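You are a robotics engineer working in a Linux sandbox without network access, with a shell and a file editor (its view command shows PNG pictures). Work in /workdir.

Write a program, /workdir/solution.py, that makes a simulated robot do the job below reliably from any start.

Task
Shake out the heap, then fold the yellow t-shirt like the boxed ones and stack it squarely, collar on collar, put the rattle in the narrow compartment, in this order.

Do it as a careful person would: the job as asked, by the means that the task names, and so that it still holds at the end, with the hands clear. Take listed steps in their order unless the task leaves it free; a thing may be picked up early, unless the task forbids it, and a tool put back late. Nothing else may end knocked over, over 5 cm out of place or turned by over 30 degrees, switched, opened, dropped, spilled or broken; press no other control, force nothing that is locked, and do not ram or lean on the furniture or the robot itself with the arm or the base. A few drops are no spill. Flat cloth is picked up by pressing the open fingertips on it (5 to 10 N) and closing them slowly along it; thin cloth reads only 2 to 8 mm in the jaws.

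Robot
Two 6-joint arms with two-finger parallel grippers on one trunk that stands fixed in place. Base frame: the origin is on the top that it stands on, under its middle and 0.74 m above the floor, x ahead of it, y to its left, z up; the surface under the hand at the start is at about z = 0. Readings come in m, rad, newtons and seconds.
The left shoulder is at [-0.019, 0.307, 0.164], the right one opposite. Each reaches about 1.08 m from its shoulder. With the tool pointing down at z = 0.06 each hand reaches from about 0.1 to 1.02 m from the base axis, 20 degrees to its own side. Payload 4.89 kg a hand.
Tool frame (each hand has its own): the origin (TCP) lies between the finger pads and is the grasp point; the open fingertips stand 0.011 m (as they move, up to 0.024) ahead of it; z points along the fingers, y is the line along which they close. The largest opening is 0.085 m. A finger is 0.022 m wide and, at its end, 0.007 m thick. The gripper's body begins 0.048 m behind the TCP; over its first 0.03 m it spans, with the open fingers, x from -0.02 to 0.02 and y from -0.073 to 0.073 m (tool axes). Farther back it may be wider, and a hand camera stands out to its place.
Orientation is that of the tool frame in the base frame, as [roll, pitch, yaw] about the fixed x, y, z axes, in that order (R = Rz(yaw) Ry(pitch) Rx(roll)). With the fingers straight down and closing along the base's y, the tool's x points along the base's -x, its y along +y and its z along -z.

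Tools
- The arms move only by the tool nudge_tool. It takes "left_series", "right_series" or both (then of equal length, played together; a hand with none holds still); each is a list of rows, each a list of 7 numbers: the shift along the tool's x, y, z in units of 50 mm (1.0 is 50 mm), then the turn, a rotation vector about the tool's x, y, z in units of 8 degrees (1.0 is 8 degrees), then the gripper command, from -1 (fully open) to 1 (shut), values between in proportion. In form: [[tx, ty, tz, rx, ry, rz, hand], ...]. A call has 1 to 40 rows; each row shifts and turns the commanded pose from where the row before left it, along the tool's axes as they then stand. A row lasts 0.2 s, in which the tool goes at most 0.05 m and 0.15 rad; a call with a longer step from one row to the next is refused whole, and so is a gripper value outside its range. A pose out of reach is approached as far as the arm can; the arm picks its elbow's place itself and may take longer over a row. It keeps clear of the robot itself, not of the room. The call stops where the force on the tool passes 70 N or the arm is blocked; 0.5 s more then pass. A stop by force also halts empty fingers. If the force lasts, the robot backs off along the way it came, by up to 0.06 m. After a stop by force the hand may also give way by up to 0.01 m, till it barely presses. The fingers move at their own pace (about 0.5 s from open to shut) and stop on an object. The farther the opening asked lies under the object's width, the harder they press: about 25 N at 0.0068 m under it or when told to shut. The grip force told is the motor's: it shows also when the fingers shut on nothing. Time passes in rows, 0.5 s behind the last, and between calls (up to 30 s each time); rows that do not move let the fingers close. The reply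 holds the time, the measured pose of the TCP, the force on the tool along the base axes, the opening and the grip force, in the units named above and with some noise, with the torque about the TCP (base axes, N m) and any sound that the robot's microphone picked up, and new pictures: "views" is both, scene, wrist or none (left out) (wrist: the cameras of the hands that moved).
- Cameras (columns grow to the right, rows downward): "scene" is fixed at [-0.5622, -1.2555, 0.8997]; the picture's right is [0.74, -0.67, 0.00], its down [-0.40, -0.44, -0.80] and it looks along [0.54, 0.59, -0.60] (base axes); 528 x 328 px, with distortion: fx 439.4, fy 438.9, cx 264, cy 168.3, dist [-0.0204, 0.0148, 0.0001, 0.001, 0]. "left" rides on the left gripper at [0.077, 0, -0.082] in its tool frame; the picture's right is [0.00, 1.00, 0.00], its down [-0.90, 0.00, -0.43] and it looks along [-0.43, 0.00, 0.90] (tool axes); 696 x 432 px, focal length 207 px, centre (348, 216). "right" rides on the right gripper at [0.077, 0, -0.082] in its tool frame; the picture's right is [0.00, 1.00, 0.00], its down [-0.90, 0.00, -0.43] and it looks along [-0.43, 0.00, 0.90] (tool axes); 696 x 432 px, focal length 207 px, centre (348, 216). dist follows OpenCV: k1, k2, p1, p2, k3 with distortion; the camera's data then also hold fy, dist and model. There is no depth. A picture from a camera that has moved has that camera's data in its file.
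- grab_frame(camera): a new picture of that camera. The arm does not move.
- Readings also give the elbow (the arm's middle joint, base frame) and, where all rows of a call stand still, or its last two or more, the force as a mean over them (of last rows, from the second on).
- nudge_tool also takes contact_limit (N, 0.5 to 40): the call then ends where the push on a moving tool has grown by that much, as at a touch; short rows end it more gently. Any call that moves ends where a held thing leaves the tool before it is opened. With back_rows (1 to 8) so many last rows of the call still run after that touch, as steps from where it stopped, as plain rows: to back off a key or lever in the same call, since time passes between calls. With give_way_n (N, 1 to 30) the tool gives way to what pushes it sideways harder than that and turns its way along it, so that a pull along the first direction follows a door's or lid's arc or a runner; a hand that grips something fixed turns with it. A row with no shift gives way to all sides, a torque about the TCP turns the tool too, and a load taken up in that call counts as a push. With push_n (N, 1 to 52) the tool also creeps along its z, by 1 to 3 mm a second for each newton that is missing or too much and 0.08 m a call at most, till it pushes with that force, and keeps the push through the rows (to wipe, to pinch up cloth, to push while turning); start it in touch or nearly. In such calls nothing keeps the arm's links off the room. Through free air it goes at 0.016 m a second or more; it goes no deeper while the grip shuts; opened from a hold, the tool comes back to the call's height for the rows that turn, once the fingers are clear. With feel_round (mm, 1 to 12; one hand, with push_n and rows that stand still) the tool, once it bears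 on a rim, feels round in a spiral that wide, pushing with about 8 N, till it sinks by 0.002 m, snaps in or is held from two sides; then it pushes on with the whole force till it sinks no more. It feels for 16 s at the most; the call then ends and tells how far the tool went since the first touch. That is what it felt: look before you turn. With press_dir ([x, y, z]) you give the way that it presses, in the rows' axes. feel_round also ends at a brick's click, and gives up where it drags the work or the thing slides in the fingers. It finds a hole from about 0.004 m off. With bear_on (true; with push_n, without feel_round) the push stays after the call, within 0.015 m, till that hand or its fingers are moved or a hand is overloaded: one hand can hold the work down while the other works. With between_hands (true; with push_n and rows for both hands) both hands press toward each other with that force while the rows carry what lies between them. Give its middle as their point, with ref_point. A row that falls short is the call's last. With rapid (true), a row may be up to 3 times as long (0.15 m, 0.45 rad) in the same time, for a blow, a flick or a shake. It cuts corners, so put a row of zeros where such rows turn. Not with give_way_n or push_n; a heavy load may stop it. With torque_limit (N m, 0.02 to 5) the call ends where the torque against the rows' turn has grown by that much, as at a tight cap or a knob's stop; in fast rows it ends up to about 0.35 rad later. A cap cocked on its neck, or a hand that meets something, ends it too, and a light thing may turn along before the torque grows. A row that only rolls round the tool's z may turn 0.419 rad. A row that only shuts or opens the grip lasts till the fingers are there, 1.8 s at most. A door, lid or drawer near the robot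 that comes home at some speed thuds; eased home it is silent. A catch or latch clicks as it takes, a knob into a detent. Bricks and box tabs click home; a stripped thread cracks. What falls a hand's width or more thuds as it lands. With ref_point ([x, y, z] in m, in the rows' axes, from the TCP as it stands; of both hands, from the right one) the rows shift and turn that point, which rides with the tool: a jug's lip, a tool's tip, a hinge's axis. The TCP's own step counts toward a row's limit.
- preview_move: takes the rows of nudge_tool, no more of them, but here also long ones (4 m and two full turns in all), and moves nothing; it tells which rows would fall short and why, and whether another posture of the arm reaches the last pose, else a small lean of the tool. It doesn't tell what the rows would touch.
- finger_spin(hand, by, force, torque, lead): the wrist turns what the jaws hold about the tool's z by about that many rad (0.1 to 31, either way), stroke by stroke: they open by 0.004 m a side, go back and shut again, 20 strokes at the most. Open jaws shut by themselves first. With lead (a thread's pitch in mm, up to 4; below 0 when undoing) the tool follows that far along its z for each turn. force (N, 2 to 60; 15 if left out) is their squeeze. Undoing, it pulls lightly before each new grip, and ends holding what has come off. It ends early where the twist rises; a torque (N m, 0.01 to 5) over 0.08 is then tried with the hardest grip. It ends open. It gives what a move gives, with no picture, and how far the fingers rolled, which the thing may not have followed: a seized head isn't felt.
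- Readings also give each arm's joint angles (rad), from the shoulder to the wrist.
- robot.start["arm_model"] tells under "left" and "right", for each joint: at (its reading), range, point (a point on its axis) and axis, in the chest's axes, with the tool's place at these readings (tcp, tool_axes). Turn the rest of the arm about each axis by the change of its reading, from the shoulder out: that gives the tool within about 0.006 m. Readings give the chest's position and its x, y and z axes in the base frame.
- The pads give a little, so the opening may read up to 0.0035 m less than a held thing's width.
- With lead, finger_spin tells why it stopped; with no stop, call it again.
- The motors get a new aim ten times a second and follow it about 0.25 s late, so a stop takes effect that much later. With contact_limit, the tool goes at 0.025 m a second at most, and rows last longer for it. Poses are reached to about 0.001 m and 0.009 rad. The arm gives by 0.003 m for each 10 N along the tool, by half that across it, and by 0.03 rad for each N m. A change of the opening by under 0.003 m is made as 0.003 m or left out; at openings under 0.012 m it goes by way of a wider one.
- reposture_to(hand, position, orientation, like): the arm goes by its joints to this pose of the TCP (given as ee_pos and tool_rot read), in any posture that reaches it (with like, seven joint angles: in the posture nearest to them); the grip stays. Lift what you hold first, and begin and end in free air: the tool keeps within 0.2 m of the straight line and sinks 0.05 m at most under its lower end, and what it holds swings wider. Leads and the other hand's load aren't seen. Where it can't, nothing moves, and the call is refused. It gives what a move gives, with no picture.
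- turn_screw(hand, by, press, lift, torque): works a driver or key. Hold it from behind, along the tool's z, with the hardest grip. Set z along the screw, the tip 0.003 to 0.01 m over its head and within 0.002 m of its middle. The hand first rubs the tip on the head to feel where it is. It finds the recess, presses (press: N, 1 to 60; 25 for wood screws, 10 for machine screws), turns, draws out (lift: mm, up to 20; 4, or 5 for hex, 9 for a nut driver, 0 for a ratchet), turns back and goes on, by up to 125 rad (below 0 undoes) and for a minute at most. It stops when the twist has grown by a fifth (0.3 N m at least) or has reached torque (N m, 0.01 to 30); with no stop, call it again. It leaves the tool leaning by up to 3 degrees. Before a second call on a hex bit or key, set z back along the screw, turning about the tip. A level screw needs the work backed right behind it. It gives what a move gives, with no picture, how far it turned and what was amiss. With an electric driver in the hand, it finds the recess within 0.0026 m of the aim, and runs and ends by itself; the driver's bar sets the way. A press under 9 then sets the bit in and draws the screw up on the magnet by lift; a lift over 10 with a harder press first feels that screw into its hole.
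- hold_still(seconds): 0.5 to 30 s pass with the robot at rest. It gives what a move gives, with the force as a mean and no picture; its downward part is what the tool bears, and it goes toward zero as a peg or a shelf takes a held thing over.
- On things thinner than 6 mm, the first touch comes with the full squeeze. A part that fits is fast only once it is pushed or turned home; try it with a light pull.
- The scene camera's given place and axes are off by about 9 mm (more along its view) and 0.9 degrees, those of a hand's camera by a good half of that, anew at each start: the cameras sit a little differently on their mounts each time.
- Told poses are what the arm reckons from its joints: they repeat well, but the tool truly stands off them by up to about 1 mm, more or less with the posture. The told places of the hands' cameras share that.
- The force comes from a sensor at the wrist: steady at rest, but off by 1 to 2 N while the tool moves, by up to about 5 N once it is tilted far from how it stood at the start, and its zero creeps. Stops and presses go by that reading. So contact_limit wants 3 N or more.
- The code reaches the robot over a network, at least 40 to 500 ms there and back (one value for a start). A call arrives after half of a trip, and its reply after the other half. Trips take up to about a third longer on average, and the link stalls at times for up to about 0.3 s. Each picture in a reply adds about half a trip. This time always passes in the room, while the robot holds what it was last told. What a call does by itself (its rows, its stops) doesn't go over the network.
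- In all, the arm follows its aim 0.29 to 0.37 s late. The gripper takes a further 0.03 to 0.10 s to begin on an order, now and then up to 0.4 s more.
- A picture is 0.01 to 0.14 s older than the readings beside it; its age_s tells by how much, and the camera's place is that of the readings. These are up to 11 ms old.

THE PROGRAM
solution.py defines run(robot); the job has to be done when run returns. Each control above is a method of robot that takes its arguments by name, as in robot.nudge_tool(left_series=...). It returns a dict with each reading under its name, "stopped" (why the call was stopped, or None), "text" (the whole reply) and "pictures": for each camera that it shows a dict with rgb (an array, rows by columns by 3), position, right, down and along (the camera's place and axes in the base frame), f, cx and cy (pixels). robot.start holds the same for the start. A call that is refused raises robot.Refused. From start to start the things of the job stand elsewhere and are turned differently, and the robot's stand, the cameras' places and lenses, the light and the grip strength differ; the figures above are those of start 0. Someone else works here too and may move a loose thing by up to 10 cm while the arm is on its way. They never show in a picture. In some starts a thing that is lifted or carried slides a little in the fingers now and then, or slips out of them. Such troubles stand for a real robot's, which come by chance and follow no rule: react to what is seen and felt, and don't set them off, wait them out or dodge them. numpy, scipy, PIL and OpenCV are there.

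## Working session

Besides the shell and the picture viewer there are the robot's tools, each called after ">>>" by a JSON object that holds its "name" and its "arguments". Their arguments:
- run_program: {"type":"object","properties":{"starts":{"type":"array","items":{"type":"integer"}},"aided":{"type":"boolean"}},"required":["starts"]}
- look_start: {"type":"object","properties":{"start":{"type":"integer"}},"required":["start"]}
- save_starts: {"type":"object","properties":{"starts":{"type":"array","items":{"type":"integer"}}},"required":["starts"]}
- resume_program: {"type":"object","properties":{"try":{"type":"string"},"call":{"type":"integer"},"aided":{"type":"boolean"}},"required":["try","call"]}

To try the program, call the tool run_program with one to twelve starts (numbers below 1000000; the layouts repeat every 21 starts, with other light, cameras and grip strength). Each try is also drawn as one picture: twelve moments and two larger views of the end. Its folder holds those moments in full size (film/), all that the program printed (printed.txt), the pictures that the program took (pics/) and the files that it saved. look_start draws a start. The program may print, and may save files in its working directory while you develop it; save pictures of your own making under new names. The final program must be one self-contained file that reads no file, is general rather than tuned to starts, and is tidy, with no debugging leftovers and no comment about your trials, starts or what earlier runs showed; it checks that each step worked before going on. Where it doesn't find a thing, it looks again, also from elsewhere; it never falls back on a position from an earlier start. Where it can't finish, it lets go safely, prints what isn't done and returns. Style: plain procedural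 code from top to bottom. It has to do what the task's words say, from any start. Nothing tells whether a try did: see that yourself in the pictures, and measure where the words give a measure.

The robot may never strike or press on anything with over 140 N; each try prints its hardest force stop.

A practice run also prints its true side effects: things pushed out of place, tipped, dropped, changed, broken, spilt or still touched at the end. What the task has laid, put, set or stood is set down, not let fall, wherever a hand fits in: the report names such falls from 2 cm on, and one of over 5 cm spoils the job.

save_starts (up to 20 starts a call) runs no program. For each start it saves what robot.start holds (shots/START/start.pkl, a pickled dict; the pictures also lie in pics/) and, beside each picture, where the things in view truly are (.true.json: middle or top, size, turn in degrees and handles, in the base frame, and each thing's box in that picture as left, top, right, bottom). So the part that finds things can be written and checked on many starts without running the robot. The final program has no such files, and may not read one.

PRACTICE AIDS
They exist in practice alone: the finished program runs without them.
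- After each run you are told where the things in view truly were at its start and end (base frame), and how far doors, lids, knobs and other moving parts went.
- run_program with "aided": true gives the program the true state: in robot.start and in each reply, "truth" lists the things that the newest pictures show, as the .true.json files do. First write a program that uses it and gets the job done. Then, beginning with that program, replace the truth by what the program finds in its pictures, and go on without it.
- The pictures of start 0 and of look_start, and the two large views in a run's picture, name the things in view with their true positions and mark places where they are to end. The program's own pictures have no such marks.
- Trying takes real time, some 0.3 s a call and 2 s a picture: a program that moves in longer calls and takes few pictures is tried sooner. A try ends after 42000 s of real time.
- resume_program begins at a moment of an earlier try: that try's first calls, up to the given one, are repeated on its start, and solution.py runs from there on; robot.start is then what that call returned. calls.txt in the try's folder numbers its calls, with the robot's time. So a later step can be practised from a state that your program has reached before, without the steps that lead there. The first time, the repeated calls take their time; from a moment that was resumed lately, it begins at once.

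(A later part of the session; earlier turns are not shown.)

```bash
cd /workdir; ls; ls src dev runs; wc -l src/*.py; cat dev/e6.py; cat dev/hooks.py
```

```text
__pycache__
dev
pics
runs
shots
solution.py
src
start0
v
dev:
base.py
big.py
c_do_008.py
c_do_012.py
dry.py
e1.py
e2.py
e3.py
e4.py
e5.py
e6.py
fake.py
geo.py
hooks.py
kin.py
lib0.py
mk.sh
off.py
ov.py
sheet.py
show.py
ws.py

runs:
002_start1
003_start0
004_start0
005_start0
005_start1
005_start2
005_start4
006_start0
006_start1
006_start10
006_start11
006_start2
006_start3
006_start4
006_start5
006_start6
006_start7
006_start8
006_start9
007_start0
007_start1
007_start2
007_start3
007_start4
007_start5
008_start0
008_start1
008_start2
008_start3
008_start4
008_start5
009_start2
010_start5
011_start2
012_start2
013_start2

src:
a_base.py
b_see.py
c_do.py
  287 src/a_base.py
  301 src/b_see.py
  375 src/c_do.py
  963 total
_move = move
def move(path, **o):
    r = _move(path, **o)
    if D.get("watch") and any(S["pose"][h][6] < 0.01 for h in HANDS): peek(*D["watch"])
    return r
def run(robot):
    begin(Spy(robot)); S["wall"] = 0.742
    pile = {'origin': np.array([0.346, -0.688]), 'axis': np.array([-1.0, 0.017]), 'length': 0.213, 'width': 0.175, 'top': 0.046}
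    try:
        cloth = see_cloth(look_at(np.array([0.585, -0.047])), 0.015); pack = rectangle(cloth, np.array([-1.0, 0.0])); print("pack", pack)
        turn_over(cloth, pack)
        cloth = see_cloth(look_at(on_shirt(pack, 0.33, 0.0)), 0.015); pack = rectangle(cloth, -pack["axis"]); print("pack", pack)
        D["watch"] = ["right", "scene"]
        stack(pack, pile)
        c = on_shirt(pile, 0.115, 0.0)
        see_cloth(look_from({"right": at(c + (0.09, 0), 0.22, 0, (-20, 0), WIDE)}), 0.06)
        peek("scene")
    except Exception:
        print(traceback.format_exc())
# ---------------------------------------------------------------- development hooks
import time, pickle, traceback
np.set_printoptions(precision=3, suppress=True, linewidth=200)
D = {"n": 0}
def print(*a):
    with open("log.txt", "a") as f: f.write(" ".join(str(x) for x in a) + "\n")
def spy(robot):
    for name in ("nudge_tool", "grab_frame"):
        pass
class Spy:
    def __init__(s, robot):
        s.r = robot; s.Refused = robot.Refused; s.start = dict(robot.start); D["truth"] = s.start.get("truth"); D["t"] = s.start.get("t", 0); D["call"] = 0
        if "arm_model" not in s.start:
            o = pickle.load(open("/workdir/shots/0/start.pkl", "rb")); s.start["arm_model"] = o["arm_model"]; s.start.setdefault("chest position", o["chest position"])
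    def nudge_tool(s, **kw):
        t0 = time.time(); r = s.r.nudge_tool(**kw); D["call"] += 1
        hs = [h for h in HANDS if h + "_series" in kw]
        print("%3d move %2d rows t=%.1f dt=%.1f real %.0f" % (D["call"], len(kw[hs[0] + "_series"]), r["t"], r["t"] - D["t"], time.time() - t0),
              *["%s %s w=%.4f F=%s" % (h[0], np.array(r[h + "_ee_pos"]), r[h + "_width"], r[h + "_force"]) for h in hs], (r["stopped"] or "")[:110])
        if "sound" in r["text"] or "heard" in r["text"]: print("      ", [l for l in r["text"].split("\n") if "sound" in l or "heard" in l])
        D["t"] = r["t"]
        return r
    def grab_frame(s, **kw):
        r = s.r.grab_frame(**kw); D["call"] += 1
        if r.get("truth"): D["truth"] = r["truth"]
        return r
    def __getattr__(s, k): return getattr(s.r, k)
def tee():
    for t in D.get("truth") or []:
        if t["name"].startswith("yellow"): return {k: v for k, v in t.items() if k not in ("name", "box")}
def save(name, **kw):
    D["n"] += 1
    pickle.dump({**kw, "truth": D.get("truth"), "wall": S["wall"], "call": D["call"], "pose": dict(S["pose"])}, open("p%03d_%s.pkl" % (D["n"], name), "wb"))
def slim(pictures): return [{**p, "free": p["free"].astype(np.float16)} for p in pictures]
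_find_cloth, _find_pile, _first_clear = find_cloth, find_pile, first_clear
def find_cloth(pictures, z=0.005):
    c = _find_cloth(pictures, z); save("cloth", pictures=slim(pictures), z=z)
    print("  p%03d cloth" % D["n"], None if c is None else "size %.4f whole %s print %d" % (c["size"], c["whole"], len(c["print"])), tee())
    return c
def find_pile(pictures):
    c = _find_pile(pictures); save("pile", pictures=slim(pictures)); print("  p%03d pile" % D["n"], c, [t for t in D.get("truth") or [] if "narrow" in t["name"]]); return c
def first_clear(plans):
    t0 = time.process_time(); p = _first_clear(plans); print("  plan room %.3f cpu %.1f" % (p["room"], time.process_time() - t0), {h: v[:7] for h, v in p["spots"].items()}, p.get("lean", ""), p.get("way_to_lay", "")); return p
def shows(sh): return "score %.2f front %s " % (sh["score"], sh["front_up"]) + " ".join("%s %.1f/%.1f" % (k[:3], *sh["shows"][k]) for k in ("collar", "shoulder", "sleeve", "cuff", "side", "hem"))
def peek(*cams):
    for c in cams: save(c, pic=S["robot"].grab_frame(camera=c)["pictures"][c])
    print("  peek p%03d" % D["n"], tee())
def start_no():
    return [0.573, 0.552, 0.553, 0.579, 0.559, 0.52, 0.483, 0.504, 0.572, 0.548, 0.56, 0.545].index(round(tee()["centre"][0], 3))
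```

```bash
cd /workdir; cat src/a_base.py
```

```text
"""Shake out the yellow t-shirt, fold it like the boxed ones, stack it on them, then put the rattle away.

A hand's pose is (x, y, z of the shut fingertips, yaw, lean toward x, lean toward y, opening): metres and degrees.
At yaw 0 the fingers close along y and the camera is on the robot's side.
"""
import cv2
import numpy as np
from scipy.ndimage import gaussian_filter1d
from scipy.optimize import least_squares
from scipy.spatial import cKDTree
from scipy.spatial.transform import Rotation

HANDS = ("left", "right")
SIDE = {"left": 1, "right": -1}
JOINTS = [0, 1, 3, 4, 5, 6]
UPRIGHT = np.diag([-1.0, 1.0, -1.0])
TIP = 0.024                                  # the shut fingertips stand this far ahead of the TCP
WIDE = 0.085                                 # the largest opening
MIDDLE = -0.04                               # y of the stretch of table that both hands reach well
SIDE_WALL, SHELF_DEPTH, SHELF_HEIGHT = 0.58, 0.235, 0.675
PIXEL = 0.0015                               # grain of the views from above
S = {}                                       # the robot, and what is known of it and of the room


class Trouble(Exception):
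    """A step did not go as planned."""


# ---------------------------------------------------------------- geometry

def unit(v):
    return np.asarray(v, float) / (np.linalg.norm(v) + 1e-12)


def heading(v):
    return float(np.degrees(np.arctan2(v[1], v[0])))


def along(degrees):
    return np.array([np.cos(np.radians(degrees)), np.sin(np.radians(degrees))])


def across(v):
    return np.array([-v[1], v[0]])


def wrap(angle, period=360.0):
    return (angle + period / 2) % period - period / 2


def turn(vector):
    return cv2.Rodrigues(np.asarray(vector, float))[0]


def turn_vector(matrix):
    return cv2.Rodrigues(matrix)[0].ravel()


def leaning(lean):
    return turn(np.radians([lean[1], -lean[0], 0]))


def tool_frame(pose):
    """The TCP and the tool's axes at a pose."""
    axes = leaning(pose[4:6]) @ turn([0, 0, np.radians(pose[3])]) @ UPRIGHT
    return pose[:3] - TIP * axes[:, 2], axes


def attitude(axes, near):
    """The yaw, within half a turn of a given one, and the lean that give these axes of the tool."""
    lean = unit(axes[:2, 2]) * np.degrees(np.arccos(np.clip(-axes[2, 2], -1, 1)))
    return near + wrap(heading((leaning(lean).T @ axes @ UPRIGHT)[:, 0]) - near), lean


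def at(xy=None, z=None, yaw=None, lean=None, grip=None, pace=0.047):
    """A waypoint: what is left out stays as it is; pace is the longest step of a row on the way to it."""
    point = np.full(8, np.nan)
    for where, value in ((slice(0, 2), xy), (2, z), (3, yaw), (slice(4, 6), lean), (6, grip), (7, pace)):
        if value is not None:
            point[where] = value
    return point


def chain(*stages):
    """Joins stages, each {hand: waypoints}, into one path; a hand with fewer waypoints waits."""
    path = {hand: [] for hand in HANDS if any(hand in stage for stage in stages)}
    for stage in stages:
        length = max(len(points) for points in stage.values())
        for hand in path:
            points = list(stage.get(hand, []))
            path[hand] += points + [at()] * (length - len(points))
    return path


def row_poses(path, spin=8.0):
    """The pose of each hand after every row of a path."""
    path = chain(path)
    now = {hand: S["pose"][hand] for hand in path}
    rows = {hand: [] for hand in path}
    for points in zip(*path.values()):
        goal, count = {}, 1
        for hand, point in zip(path, points):
            goal[hand] = np.where(np.isnan(point[:7]), now[hand], point[:7])
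            change = goal[hand] - now[hand]
            tilt = np.linalg.norm(change[4:6])
            shift = np.linalg.norm(change[:3]) + TIP * np.radians(tilt)
            count = max(count, int(np.ceil(max(shift / point[7], np.hypot(change[3], tilt) / spin) - 1e-6)))
        for hand in path:
            rows[hand] += [now[hand] + (goal[hand] - now[hand]) * (i + 1) / count for i in range(count)]
        now = goal
    return rows


# ---------------------------------------------------------------- the arms and the room they need

def arm_at(hand, angles):
    """The joints' points and axes, the TCP and the tool's axes at these joint angles."""
    model = S["model"][hand]
    rotation, shift, points, axes = np.eye(3), S["chest"], [], []
    for j in JOINTS:
        points.append(rotation @ model["point"][j] + shift)
        axes.append(unit(rotation @ model["axis"][j]))
        step = turn(axes[-1] * (angles[j] - model["at"][j]))
        rotation, shift = step @ rotation, step @ (shift - points[-1]) + points[-1]
    return np.array(points), np.array(axes), rotation @ model["tcp"] + shift, rotation @ np.array(model["tool_axes"]).T


def angles_for(hand, angles, pose):
    """The joint angles for a pose, found from nearby ones; None if it is out of reach."""
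    angles, (goal, goal_axes) = angles.copy(), tool_frame(pose)
    low, high = np.array(S["model"][hand]["range"])[JOINTS].T
    for _ in range(25):
        points, axes, tcp, tool = arm_at(hand, angles)
        error = np.r_[goal - tcp, turn_vector(goal_axes @ tool.T)]
        if np.abs(error).max() < 1e-3:
            return angles if np.all((angles[JOINTS] > low + 0.03) & (angles[JOINTS] < high - 0.03)) else None
        jacobian = np.vstack([np.cross(axes, tcp - points).T, axes.T])
        step = jacobian.T @ np.linalg.solve(jacobian @ jacobian.T + 1e-5 * np.eye(6), error)
        angles[JOINTS] += step * min(1, 0.4 / np.abs(step).max())
    return None


def arm_balls(hand, angles):
    """The arm's links as balls (x, y, z, radius): six for the foot and upper arm, and last, six for the hand."""
    joint, _, tcp, tool = arm_at(hand, angles)
    offset, wrist = unit(joint[4] - joint[3]), unit(joint[5] - joint[4])
    elbow = joint[2] + offset * ((joint[3] - joint[2]) @ offset)
    balls = [(np.r_[joint[0][:2], 0.10], 0.08), (np.r_[joint[0][:2], 0.16], 0.08), (joint[1], 0.085)]
    balls += [(joint[1] + (joint[2] - joint[1]) * part, 0.06) for part in (0.25, 0.5, 0.75)]
    balls += [(joint[2], 0.08), (elbow, 0.065), (joint[3] - offset * 0.015, 0.055),
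              ((joint[3] + joint[4]) / 2, 0.045), (joint[4] - wrist * 0.015, 0.055)]
    balls += [(elbow + (joint[3] - elbow) * part, 0.048) for part in (0.2, 0.4, 0.6, 0.8)]
    balls += [(tcp + tool @ place, radius) for place, radius in (
        ((0, 0, -0.255), 0.055), ((0, 0, -0.19), 0.045), ((0, 0, -0.13), 0.045),
        ((0.085, 0, -0.10), 0.028), ((0, 0.04, -0.07), 0.031), ((0, -0.04, -0.07), 0.031))]
    return np.array([(*centre, radius) for centre, radius in balls])


def gap_between(these, those):
    return float((np.linalg.norm(these[:, None, :3] - those[:, :3], axis=2) - these[:, None, 3] - those[:, 3]).min())


def room_gap(balls):
    """How far the balls keep from the walls, the shelf, the table and the robot's post."""
    x, y, z, radius = balls.T
    shelf = np.hypot(np.maximum(S["wall"] - SHELF_DEPTH - x, 0), np.maximum(SHELF_HEIGHT - z, 0))
    post = np.hypot(x + 0.3 * np.maximum(z - 0.1, 0), y) - 0.025
    bracket = np.linalg.norm(np.maximum(np.abs(balls[:, :3] - (0.01, 0, 0.08)) - (0.07, 0.03, 0.015), 0), axis=1)
    return float((np.min([S["wall"] - x, SIDE_WALL - y, shelf, post, bracket, z + 0.015], axis=0) - radius).min())


def clearance(path):
    """The least room that a path leaves around the arms; negative if it can't be followed."""
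    rows, angles = row_poses(path), dict(S["angles"])
    balls = {hand: arm_balls(hand, angles[hand]) for hand in HANDS}
    least = 1.0
    for i in range(len(next(iter(rows.values()))))[::-2][::-1]:
        for hand in rows:
            angles[hand] = angles_for(hand, angles[hand], rows[hand][i])
            if angles[hand] is None:
                return -1.0
            balls[hand] = arm_balls(hand, angles[hand])
            least = min(least, room_gap(balls[hand]), gap_between(balls[hand][:6], balls[hand][-6:]) - 0.01)
        least = min(least, gap_between(balls["left"], balls["right"]) - 0.01)
        if least < 0:
            break
    return least


# ---------------------------------------------------------------- moving

def note(reply):
    for hand in HANDS:
        S["tool"][hand] = (np.array(reply[hand + "_ee_pos"], float),
                           Rotation.from_euler("xyz", reply[hand + "_tool_rot"]).as_matrix())
        S["angles"][hand] = np.array(reply[hand + "_joint angles"], float)
        S["force"][hand] = np.array(reply[hand + "_force"], float)
        S["width"][hand] = reply[hand + "_width"]


def measured_pose(hand):
    (tcp, axes), asked = S["tool"][hand], S["pose"][hand]
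    yaw, lean = attitude(axes, asked[3])
    return np.r_[tcp + TIP * axes[:, 2], yaw, lean, asked[6]]


def begin(robot):
    S.update(robot=robot, model=robot.start["arm_model"], chest=np.array(robot.start["chest position"], float),
             tool={}, angles={}, force={}, width={}, pose={}, marks={hand: [] for hand in HANDS}, wall=0.68)
    note(robot.start)
    for hand in HANDS:
        S["pose"][hand] = np.r_[np.zeros(6), S["width"][hand]]
        S["pose"][hand] = measured_pose(hand)


def series(hand, poses):
    """Rows for nudge_tool. A hand that presses on something stands off the pose it was last told."""
    place, axes = tool_frame(S["pose"][hand]) if np.linalg.norm(S["force"][hand]) > 2.5 else S["tool"][hand]
    rows = []
    for pose in poses:
        next_place, next_axes = tool_frame(pose)
        rows.append(np.r_[axes.T @ (next_place - place) / 0.05, turn_vector(axes.T @ next_axes) / np.radians(8),
                          np.clip(1 - 2 * pose[6] / WIDE, -1, 1)].tolist())
        place, axes = next_place, next_axes
    return rows


def move(path, **options):
    """Follows a path. Tells whether it ended early at a touch that was asked for; any other stop is Trouble."""
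    rows = row_poses(path, 22.0 if options.get("rapid") else 7.8)
    for first in range(0, len(next(iter(rows.values()))), 40):
        part = {hand: poses[first:first + 40] for hand, poses in rows.items()}
        try:
            reply = S["robot"].nudge_tool(views="none", **options,
                                          **{hand + "_series": series(hand, part[hand]) for hand in part})
        except S["robot"].Refused as refusal:
            raise Trouble("a move was refused: %s" % refusal)
        note(reply)
        astray = False
        for hand in part:
            S["pose"][hand] = part[hand][-1]
            astray |= np.linalg.norm(measured_pose(hand)[:3] - S["pose"][hand][:3]) > 0.02
        if reply["stopped"] or astray:
            S["pose"].update({hand: measured_pose(hand) for hand in part})
            if "contact_limit" in options and reply["stopped"]:
                return True
            raise Trouble("a move ended early: %s" % (reply["stopped"] or "it fell short"))
    return False


REST = {"left": at((0.42, 0.36), 0.20, -10, (0, 0), WIDE), "right": at((0.42, -0.44), 0.20, 10, (0, 0), WIDE)}


def routes(goals):
    """Ways through free air to the goals, the shortest first; a hand without a goal goes to rest."""
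    goals = {**REST, **goals}
    up = {hand: [at(z=np.clip(S["pose"][hand][2], 0.13, 0.33))] for hand in HANDS}
    over = {hand: [np.r_[goal[:2], np.clip(goal[2], 0.13, 0.33), goal[3:]]] for hand, goal in goals.items()}
    down = {hand: [goal] for hand, goal in goals.items()}
    yield chain(up, over, down)
    for first, second in (HANDS, HANDS[::-1]):
        yield chain(up, {first: over[first]}, {second: over[second]}, down)
    out = {hand: [at((max(S["pose"][hand][0], 0.36), S["pose"][hand][1]))] for hand in HANDS}
    inward = {hand: [at((max(goal[0], 0.36), goal[1]), over[hand][0][2], goal[3])] for hand, goal in goals.items()}
    yield chain(up, out, inward, over, down)
    yield chain(up, out, {hand: [REST[hand]] for hand in HANDS}, inward, over, down)


def route(goals, then=None):
    """A clear way to the goals that also leaves the path behind it clear, with the room it leaves; or None."""
    best = None
    for way in routes(goals):
        room = clearance(chain(way, then) if then else way)
        if room > 0.002 and (best is None or room > best[1]):
            best = (way, room)
        if room > 0.012:
            break
    return best


def travel(goals):
    found = route(goals)
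    if found is None:
        raise Trouble("no clear way for the hands")
    move(found[0])
```

```bash
cd /workdir; cat src/b_see.py
```

```text
# ---------------------------------------------------------------- pictures

def project(picture, points):
    ray = np.asarray(points, float) - picture["position"]
    depth = np.maximum(ray @ picture["along"], 1e-3)
    return np.stack([picture["cx"] + picture["f"] * (ray @ picture["right"]) / depth,
                     picture["cy"] + picture["f"] * (ray @ picture["down"]) / depth], -1)


def remounted(picture, error):
    """The picture with its camera shifted and turned by an error of the mount, given in the camera's axes."""
    axes = np.array([picture["right"], picture["down"], picture["along"]], float)
    right, down, ahead = turn(error[3:]).T @ axes
    return {**picture, "position": picture["position"] + error[:3] @ axes, "right": right, "down": down, "along": ahead}


def expected_marks(picture, hand):
    """Where the open fingers should show: the columns of their inner corners, then the rows of their tips."""
    tcp, axes = S["tool"][hand]
    corners = np.array([(x, side * WIDE / 2, 0.010) for x in (-0.011, 0.009) for side in (-1, 1)])
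    pixels = project(picture, tcp + corners @ axes.T)
    return np.r_[pixels[:2, 0], pixels[2:, 1]]


def finger_marks(rgb, expected):
    """Where the open fingers do show, or None if they don't stand out."""
    marks = np.zeros(4)
    for i, inward in enumerate((1, -1)):
        column, row = int(expected[i]) - 55, int(expected[i + 2]) - 45
        patch = rgb[row:row + 105, column:column + 110].max(2).astype(np.float32)[:, ::inward]
        patch = cv2.resize(patch, None, fx=4, fy=4, interpolation=cv2.INTER_LINEAR)
        dark, light = np.percentile(patch, 3), np.median(patch[:, -100:])
        finger = largest_part(patch < dark + 0.4 * (light - dark))
        if light < 1.6 * dark or not finger.any():
            return None
        top = np.flatnonzero(finger.any(1))[0]
        inner = np.flatnonzero(finger[top:top + 140].any(0))[-1] + 1
        marks[i], marks[i + 2] = column + 55 + inward * (inner / 4 - 55), row + top / 4
    return marks if abs(marks[2] - marks[3]) < 4 and np.abs(marks - expected).max() < 32 else None


def take_picture(hand):
    """A picture from an open hand. The fingers in it tell how the camera truly sits on its mount."""
    picture = dict(S["robot"].grab_frame(camera=hand)["pictures"][hand])
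    marks = finger_marks(picture["rgb"], expected_marks(picture, hand))
    if marks is not None:
        S["marks"][hand].append(marks)
    if S["marks"][hand]:
        seen, spread = np.median(S["marks"][hand], axis=0), np.repeat([0.004, 0.006], 3)
        error = least_squares(lambda e: np.r_[2 * (expected_marks(remounted(picture, e * spread), hand) - seen), e],
                              np.zeros(6), diff_step=1e-3).x
        picture = remounted(picture, error * spread)
    left, right, _, tip = expected_marks(picture, hand)
    row, column = np.indices(picture["rgb"].shape[:2])
    outside = np.maximum(np.maximum(left - column, column - right) - 25, 0)
    free = (row < tip - 5 + 0.55 * outside) | ((column > left + 5) & (column < right - 5) & (row < tip + 85))
    free = cv2.distanceTransform(np.pad(free, 1).astype(np.uint8), cv2.DIST_L2, 3)[1:-1, 1:-1]
    picture.update(free=np.clip((free - 1) / 15, 0, 1), cx=picture["cx"] - 0.5, cy=picture["cy"] - 0.5)
    return picture


def look_from(poses):
    travel(poses)
    return [take_picture(hand) for hand in poses]


def from_above(picture, image, area, z):
    """An image as it would show from straight above on the level z: rows run along x, columns along y."""
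    x, y = np.meshgrid(np.arange(area[0], area[2], PIXEL), np.arange(area[1], area[3], PIXEL), indexing="ij")
    pixels = project(picture, np.stack([x, y, np.full_like(x, z)], -1)).clip(-10, 5000).astype(np.float32)
    return cv2.remap(image.astype(np.float32), pixels[..., 0], pixels[..., 1], cv2.INTER_LINEAR)


def blend(pictures, images, area, z):
    """One view from above out of several; the camera that stands nearest over a place counts most."""
    total, weights = 0, 0
    x, y = np.meshgrid(np.arange(area[0], area[2], PIXEL), np.arange(area[1], area[3], PIXEL), indexing="ij")
    for picture, image in zip(pictures, images):
        off = np.hypot(x - picture["position"][0], y - picture["position"][1])
        weight = from_above(picture, picture["free"], area, z) * np.exp(-np.minimum(off, 0.8) / 0.04)
        total, weights = total + from_above(picture, image, area, z) * weight, weights + weight
    return total / (weights + 1e-20), weights > 1e-12


def log_colours(picture, blur=0.7):
    return np.moveaxis(np.log(cv2.GaussianBlur(picture["rgb"].astype(np.float32), (0, 0), blur) + 6), 2, 0)


def largest_part(mask):
    count, labels, stats, _ = cv2.connectedComponentsWithStats(mask.astype(np.uint8))
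    return labels == 1 + stats[1:, 4].argmax() if count > 1 else np.zeros(mask.shape, bool)


def opened(mask, size):
    return cv2.morphologyEx(mask.astype(np.uint8), cv2.MORPH_OPEN, np.ones((size, size), np.uint8)) > 0


def places(mask, area):
    return np.argwhere(mask) * PIXEL + area[:2]


def resample(points, step=0.003):
    """Even steps round a closed line, counterclockwise, and the outward normal at each."""
    if np.sum(points[:, 0] * np.roll(points[:, 1], -1) - points[:, 1] * np.roll(points[:, 0], -1)) < 0:
        points = points[::-1]
    closed = np.vstack([points, points[:1]])
    length = np.r_[0, np.cumsum(np.linalg.norm(np.diff(closed, axis=0), axis=1))]
    points = np.stack([np.interp(np.arange(0, length[-1], step), length, closed[:, k]) for k in (0, 1)], 1)
    tangent = np.roll(points, -1, 0) - np.roll(points, 1, 0)
    return points, np.c_[tangent[:, 1], -tangent[:, 0]] / (np.linalg.norm(tangent, axis=1, keepdims=True) + 1e-9)


def shape_of(mask, area):
    """The largest patch of a mask, holes filled: its mask, the points inside it, its outline and normals."""
    contours = cv2.findContours(largest_part(mask).astype(np.uint8), cv2.RETR_EXTERNAL, cv2.CHAIN_APPROX_NONE)[0]
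    if not contours or len(contours[0]) < 20:
        return None
    filled = cv2.drawContours(np.zeros(mask.shape, np.uint8), contours, 0, 1, -1) > 0
    line, normals = resample(gaussian_filter1d(contours[0][:, 0, ::-1] * PIXEL + area[:2], 1.2, axis=0, mode="wrap"))
    return {"mask": filled, "area": area, "inside": places(filled, area)[::7], "size": filled.sum() * PIXEL ** 2,
            "outline": line + normals * PIXEL / 2, "normals": normals}


def covers(shape, points):
    index = np.round((np.asarray(points) - shape["area"][:2]) / PIXEL).astype(int)
    index = np.clip(index, 0, np.array(shape["mask"].shape) - 1)
    return shape["mask"][index[..., 0], index[..., 1]]


def find_wall(picture):
    """The x at which the table meets the wall ahead: the sharpest straight drop in the wood's colour."""
    area = (0.58, -0.40, 0.86, 0.40)
    red, green, blue = log_colours(picture)
    warmth = from_above(picture, red - blue + 0.5 * green, area, 0.0)
    seen = from_above(picture, picture["free"], area, 0.0) > 0.5
    drop = np.ma.masked_array(warmth[:-4] - warmth[4:], ~(seen[:-4] & seen[4:]))
    drop = np.where(drop.count(1) > 60, np.ma.median(drop, axis=1).filled(0), 0)
    sharp = drop - gaussian_filter1d(drop, 8)
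    return area[0] + (sharp.argmax() + 2) * PIXEL if sharp.max() > 0.02 else None


def yellowness(picture):
    """About 0 on the table and 1 on the yellow cloth, whatever the light and the camera's cast."""
    red, green, blue = log_colours(picture)
    lit = (red > np.log(45)) & (picture["free"] > 0)
    tint = 2 * green - red - blue
    tint = tint - np.percentile(tint[lit & (red > np.median(red[lit]))], 35)
    core = largest_part(opened((tint > 0.35) & lit & (red > green), 3))
    return np.where(lit, tint / (np.median(tint[core]) if core.sum() > 100 else 0.5), 0).clip(-1, 1.2)


def find_cloth(pictures, z=0.005):
    """The yellow cloth as seen from above, or None; "whole" tells that all of its rim was in view."""
    area = (-0.10, -1.0, S["wall"] - 0.004, 0.56)
    yellow, seen = blend(pictures, [yellowness(picture) for picture in pictures], area, z)
    cloth = shape_of(opened(yellow > 0.55, 3), area)
    if cloth is None or cloth["size"] < 0.008:
        return None
    cloth["whole"] = seen[cv2.dilate(cloth["mask"].astype(np.uint8), np.ones((7, 7), np.uint8)) > 0].all()
    colours = [log_colours(picture) for picture in pictures]
    redness = blend(pictures, [red - green for red, green, _ in colours], area, z)[0]
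    inner = opened(cv2.erode(cloth["mask"].astype(np.uint8), np.ones((7, 7), np.uint8)), 3)
    cloth["print"] = places(opened(inner & (redness > np.median(redness[cloth["mask"]]) + 0.2), 2), area)
    return cloth


# ---------------------------------------------------------------- reading the shirt

# Half of a flat t-shirt's outline: u runs from the collar to the hem, v to the side; with each stretch's name and weight.
PATTERN = [(0.012, 0.0, "collar", 3), (0.009, 0.030, "collar", 3), (0.0, 0.050, "collar", 3),
           (0.011, 0.058, "shoulder", 2), (0.044, 0.133, "sleeve", 1.5), (0.075, 0.190, "sleeve", 1.5),
           (0.120, 0.245, "cuff", 1.5), (0.196, 0.187, "cuff", 1.5), (0.176, 0.153, "side", 0.7),
           (0.430, 0.154, "hem", 0.7), (0.430, 0.0, "hem", 0.7)]
LENGTH, HALF_WIDTH = PATTERN[-2][:2]


def pattern():
    """The whole outline in even steps, with the normal, name and weight of each point."""
    half = np.array([corner[:2] for corner in PATTERN])
    points, normals = resample(np.vstack([half, half[-2:0:-1] * (1, -1)]))
    fine = np.vstack([np.linspace(a, b, 50, endpoint=False) for a, b in zip(half, half[1:])])
    stretch = cKDTree(fine).query(np.c_[points[:, 0], np.abs(points[:, 1])])[1] // 50
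    return points, normals, np.array([PATTERN[i][2] for i in stretch]), np.array([PATTERN[i][3] for i in stretch])


def on_shirt(shirt, u, v):
    return shirt["origin"] + np.multiply.outer(u, shirt["axis"]) + np.multiply.outer(v, across(shirt["axis"]))


def in_shirt(shirt, points):
    return (np.asarray(points) - shirt["origin"]) @ np.c_[shirt["axis"], across(shirt["axis"])]


def settle_pattern(cloth, tree, shirt, points, normals, weights):
    """Slides the pattern onto the stretches of the outline near it; tells how well each of its points matches."""
    for reach in (0.010, 0.008, 0.006, 0.005, 0.005, 0.004, 0.004, 0.004):
        here = on_shirt(shirt, *points.T)
        facing = on_shirt(shirt, *normals.T) - shirt["origin"]
        distance, nearest = tree.query(np.c_[here, 0.012 * facing])
        normal = cloth["normals"][nearest]
        gap = np.sum((cloth["outline"][nearest] - here) * normal, 1)
        weight = np.sqrt(weights) * np.exp(-0.25 * (distance / (reach + 0.003)) ** 2)
        centre = np.average(here, axis=0, weights=weight + 1e-9)
        arms = np.c_[normal, np.sum(across((here - centre).T).T * normal, 1)] * weight[:, None]
        step = np.linalg.solve(arms.T @ arms + np.diag([0.3, 0.3, 0.003]), arms.T @ (gap * weight))
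        swing = turn([0, 0, step[2]])[:2, :2]
        shirt = {"origin": centre + step[:2] + swing @ (shirt["origin"] - centre), "axis": swing @ shirt["axis"]}
    return shirt, np.exp(-0.5 * (distance / 0.008) ** 4)


def read_shirt(cloth):
    """Where the shirt's pattern fits the outline best, and how much of each of its stretches shows there."""
    points, normals, names, weights = pattern()
    rim, rim_normals = cloth["outline"], cloth["normals"]
    low, guesses = rim.min(0) - 0.5, []
    for angle in range(0, 360, 4):
        axes = np.array([along(angle), across(along(angle))])
        i, j = np.nonzero(normals @ axes @ rim_normals.T > 0.96)
        cell = ((rim[j] - (points @ axes)[i] - low) / 0.006).astype(int).clip(0, 299)
        votes = np.bincount(cell @ (300, 1), weights[i], 90000).reshape(300, 300)
        votes = cv2.GaussianBlur(votes, (0, 0), 0.9)
        peak = np.unravel_index(votes.argmax(), votes.shape)
        guesses.append((votes[peak], {"origin": low + (np.array(peak) + 0.5) * 0.006, "axis": axes[0]}))
    tree, best = cKDTree(np.c_[rim, 0.012 * rim_normals]), None
    flat = cv2.fillPoly(np.zeros((300, 300), np.uint8), [np.int32((points[:, ::-1] + 0.5) / 0.004)], 1)
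    flat = cv2.dilate(flat, np.ones((5, 5), np.uint8))
    for _, guess in sorted(guesses, key=lambda pair: -pair[0])[:24]:
        shirt, match = settle_pattern(cloth, tree, guess, points, normals, weights)
        cell = ((in_shirt(shirt, cloth["inside"]) + 0.5) / 0.004).astype(int).clip(0, 299)
        shirt["astray"] = cloth["size"] * np.mean(flat[cell[:, 0], cell[:, 1]] == 0)
        shirt["score"] = 0.003 * match @ weights - 20 * shirt["astray"]
        shirt["shows"] = {name: [match[(names == name) & (points[:, 1] * side > 0)].mean() for side in (-1, 1)]
                          for name in set(names)}
        if best is None or shirt["score"] > best["score"]:
            best = shirt
    best["front_up"] = len(cloth["print"]) * PIXEL ** 2 > 0.00005
    return best


def tip_of(cloth, point):
    """The place to pinch a tip of the outline, and the heading from it into the cloth."""
    distance = np.linalg.norm(cloth["inside"] - point, axis=1)
    place = cloth["inside"][distance < 0.037].mean(0)
    return place, heading(cloth["inside"][distance < 0.09].mean(0) - place)


def loose_ends(cloth):
    """The outline's tips, first those that stick out most and so have least of the cloth on them."""
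    crowd = cKDTree(cloth["inside"]).query_ball_point(cloth["outline"], 0.045, return_length=True)
    ends = []
    for point in cloth["outline"][np.argsort(crowd)]:
        if all(np.linalg.norm(point - end) > 0.06 for end in ends):
            ends.append(point)
    return ends[:6]


def far_ends(cloth):
    rim = cloth["outline"]
    apart = np.linalg.norm(rim[:, None] - rim[None], axis=2)
    return rim[list(np.unravel_index(apart.argmax(), apart.shape))]


def rectangle(shape, axis):
    """A folded shirt as a rectangle: origin in the middle of one end, axis about as given, length and width."""
    rim, normals = shape["outline"], shape["normals"]
    for _ in range(3):
        u, slopes = rim @ axis, []
        middle = np.abs(u - (u.min() + u.max()) / 2) < 0.36 * np.ptp(u)
        sides = [middle & (normals @ across(axis) * side > 0.8) for side in (-1, 1)]
        if min(side.sum() for side in sides) < 8:
            break
        slopes = [np.polyfit(u[side], rim[side] @ across(axis), 1)[0] for side in sides]
        axis = unit(axis + np.mean(slopes) * across(axis))
    u, v = rim @ axis, rim @ across(axis)
    low, high = [np.median(v[side]) for side in sides] if slopes else (v.min(), v.max())
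    end = np.median(np.sort(u)[-int(0.6 * (high - low) / 0.003):])
    return {"origin": u.min() * axis + (low + high) / 2 * across(axis), "axis": axis,
            "length": end - u.min(), "width": high - low}


def find_pile(pictures):
    """The top shirt in the box, as a rectangle whose origin is at the collar, with its height; or None."""
    area = (-0.10, -1.05, 0.60, -0.40)
    colours = [log_colours(picture) for picture in pictures]
    redness = [(red - green).clip(0, 0.9) * (red > np.log(35)) for red, green, _ in colours]
    rough = shape_of(opened(blend(pictures, redness, area, 0.045)[0] > 0.6, 5), area)
    if rough is None or rough["size"] < 0.02:
        return None
    area = (*(rough["outline"].min(0) - 0.03), *(rough["outline"].max(0) + 0.03))
    levels = np.arange(0.015, 0.09, 0.002)
    unlike = [np.std([from_above(*pair, area, z) > 0.55 for pair in zip(pictures, redness)], axis=0).sum() for z in levels]
    top = levels[np.argmin(gaussian_filter1d(unlike, 1))]
    shape = shape_of(opened(blend(pictures, redness, area, top)[0] > 0.5, 5), area)
    corners = cv2.boxPoints(cv2.minAreaRect(shape["outline"].astype(np.float32)))
    axis = unit(max(corners[1] - corners[0], corners[2] - corners[1], key=np.linalg.norm))
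    u = shape["inside"] @ axis
    if np.sum(u < u.min() + 0.02) > np.sum(u > u.max() - 0.02):
        axis = -axis
    return {**rectangle(shape, axis), "top": top}
```

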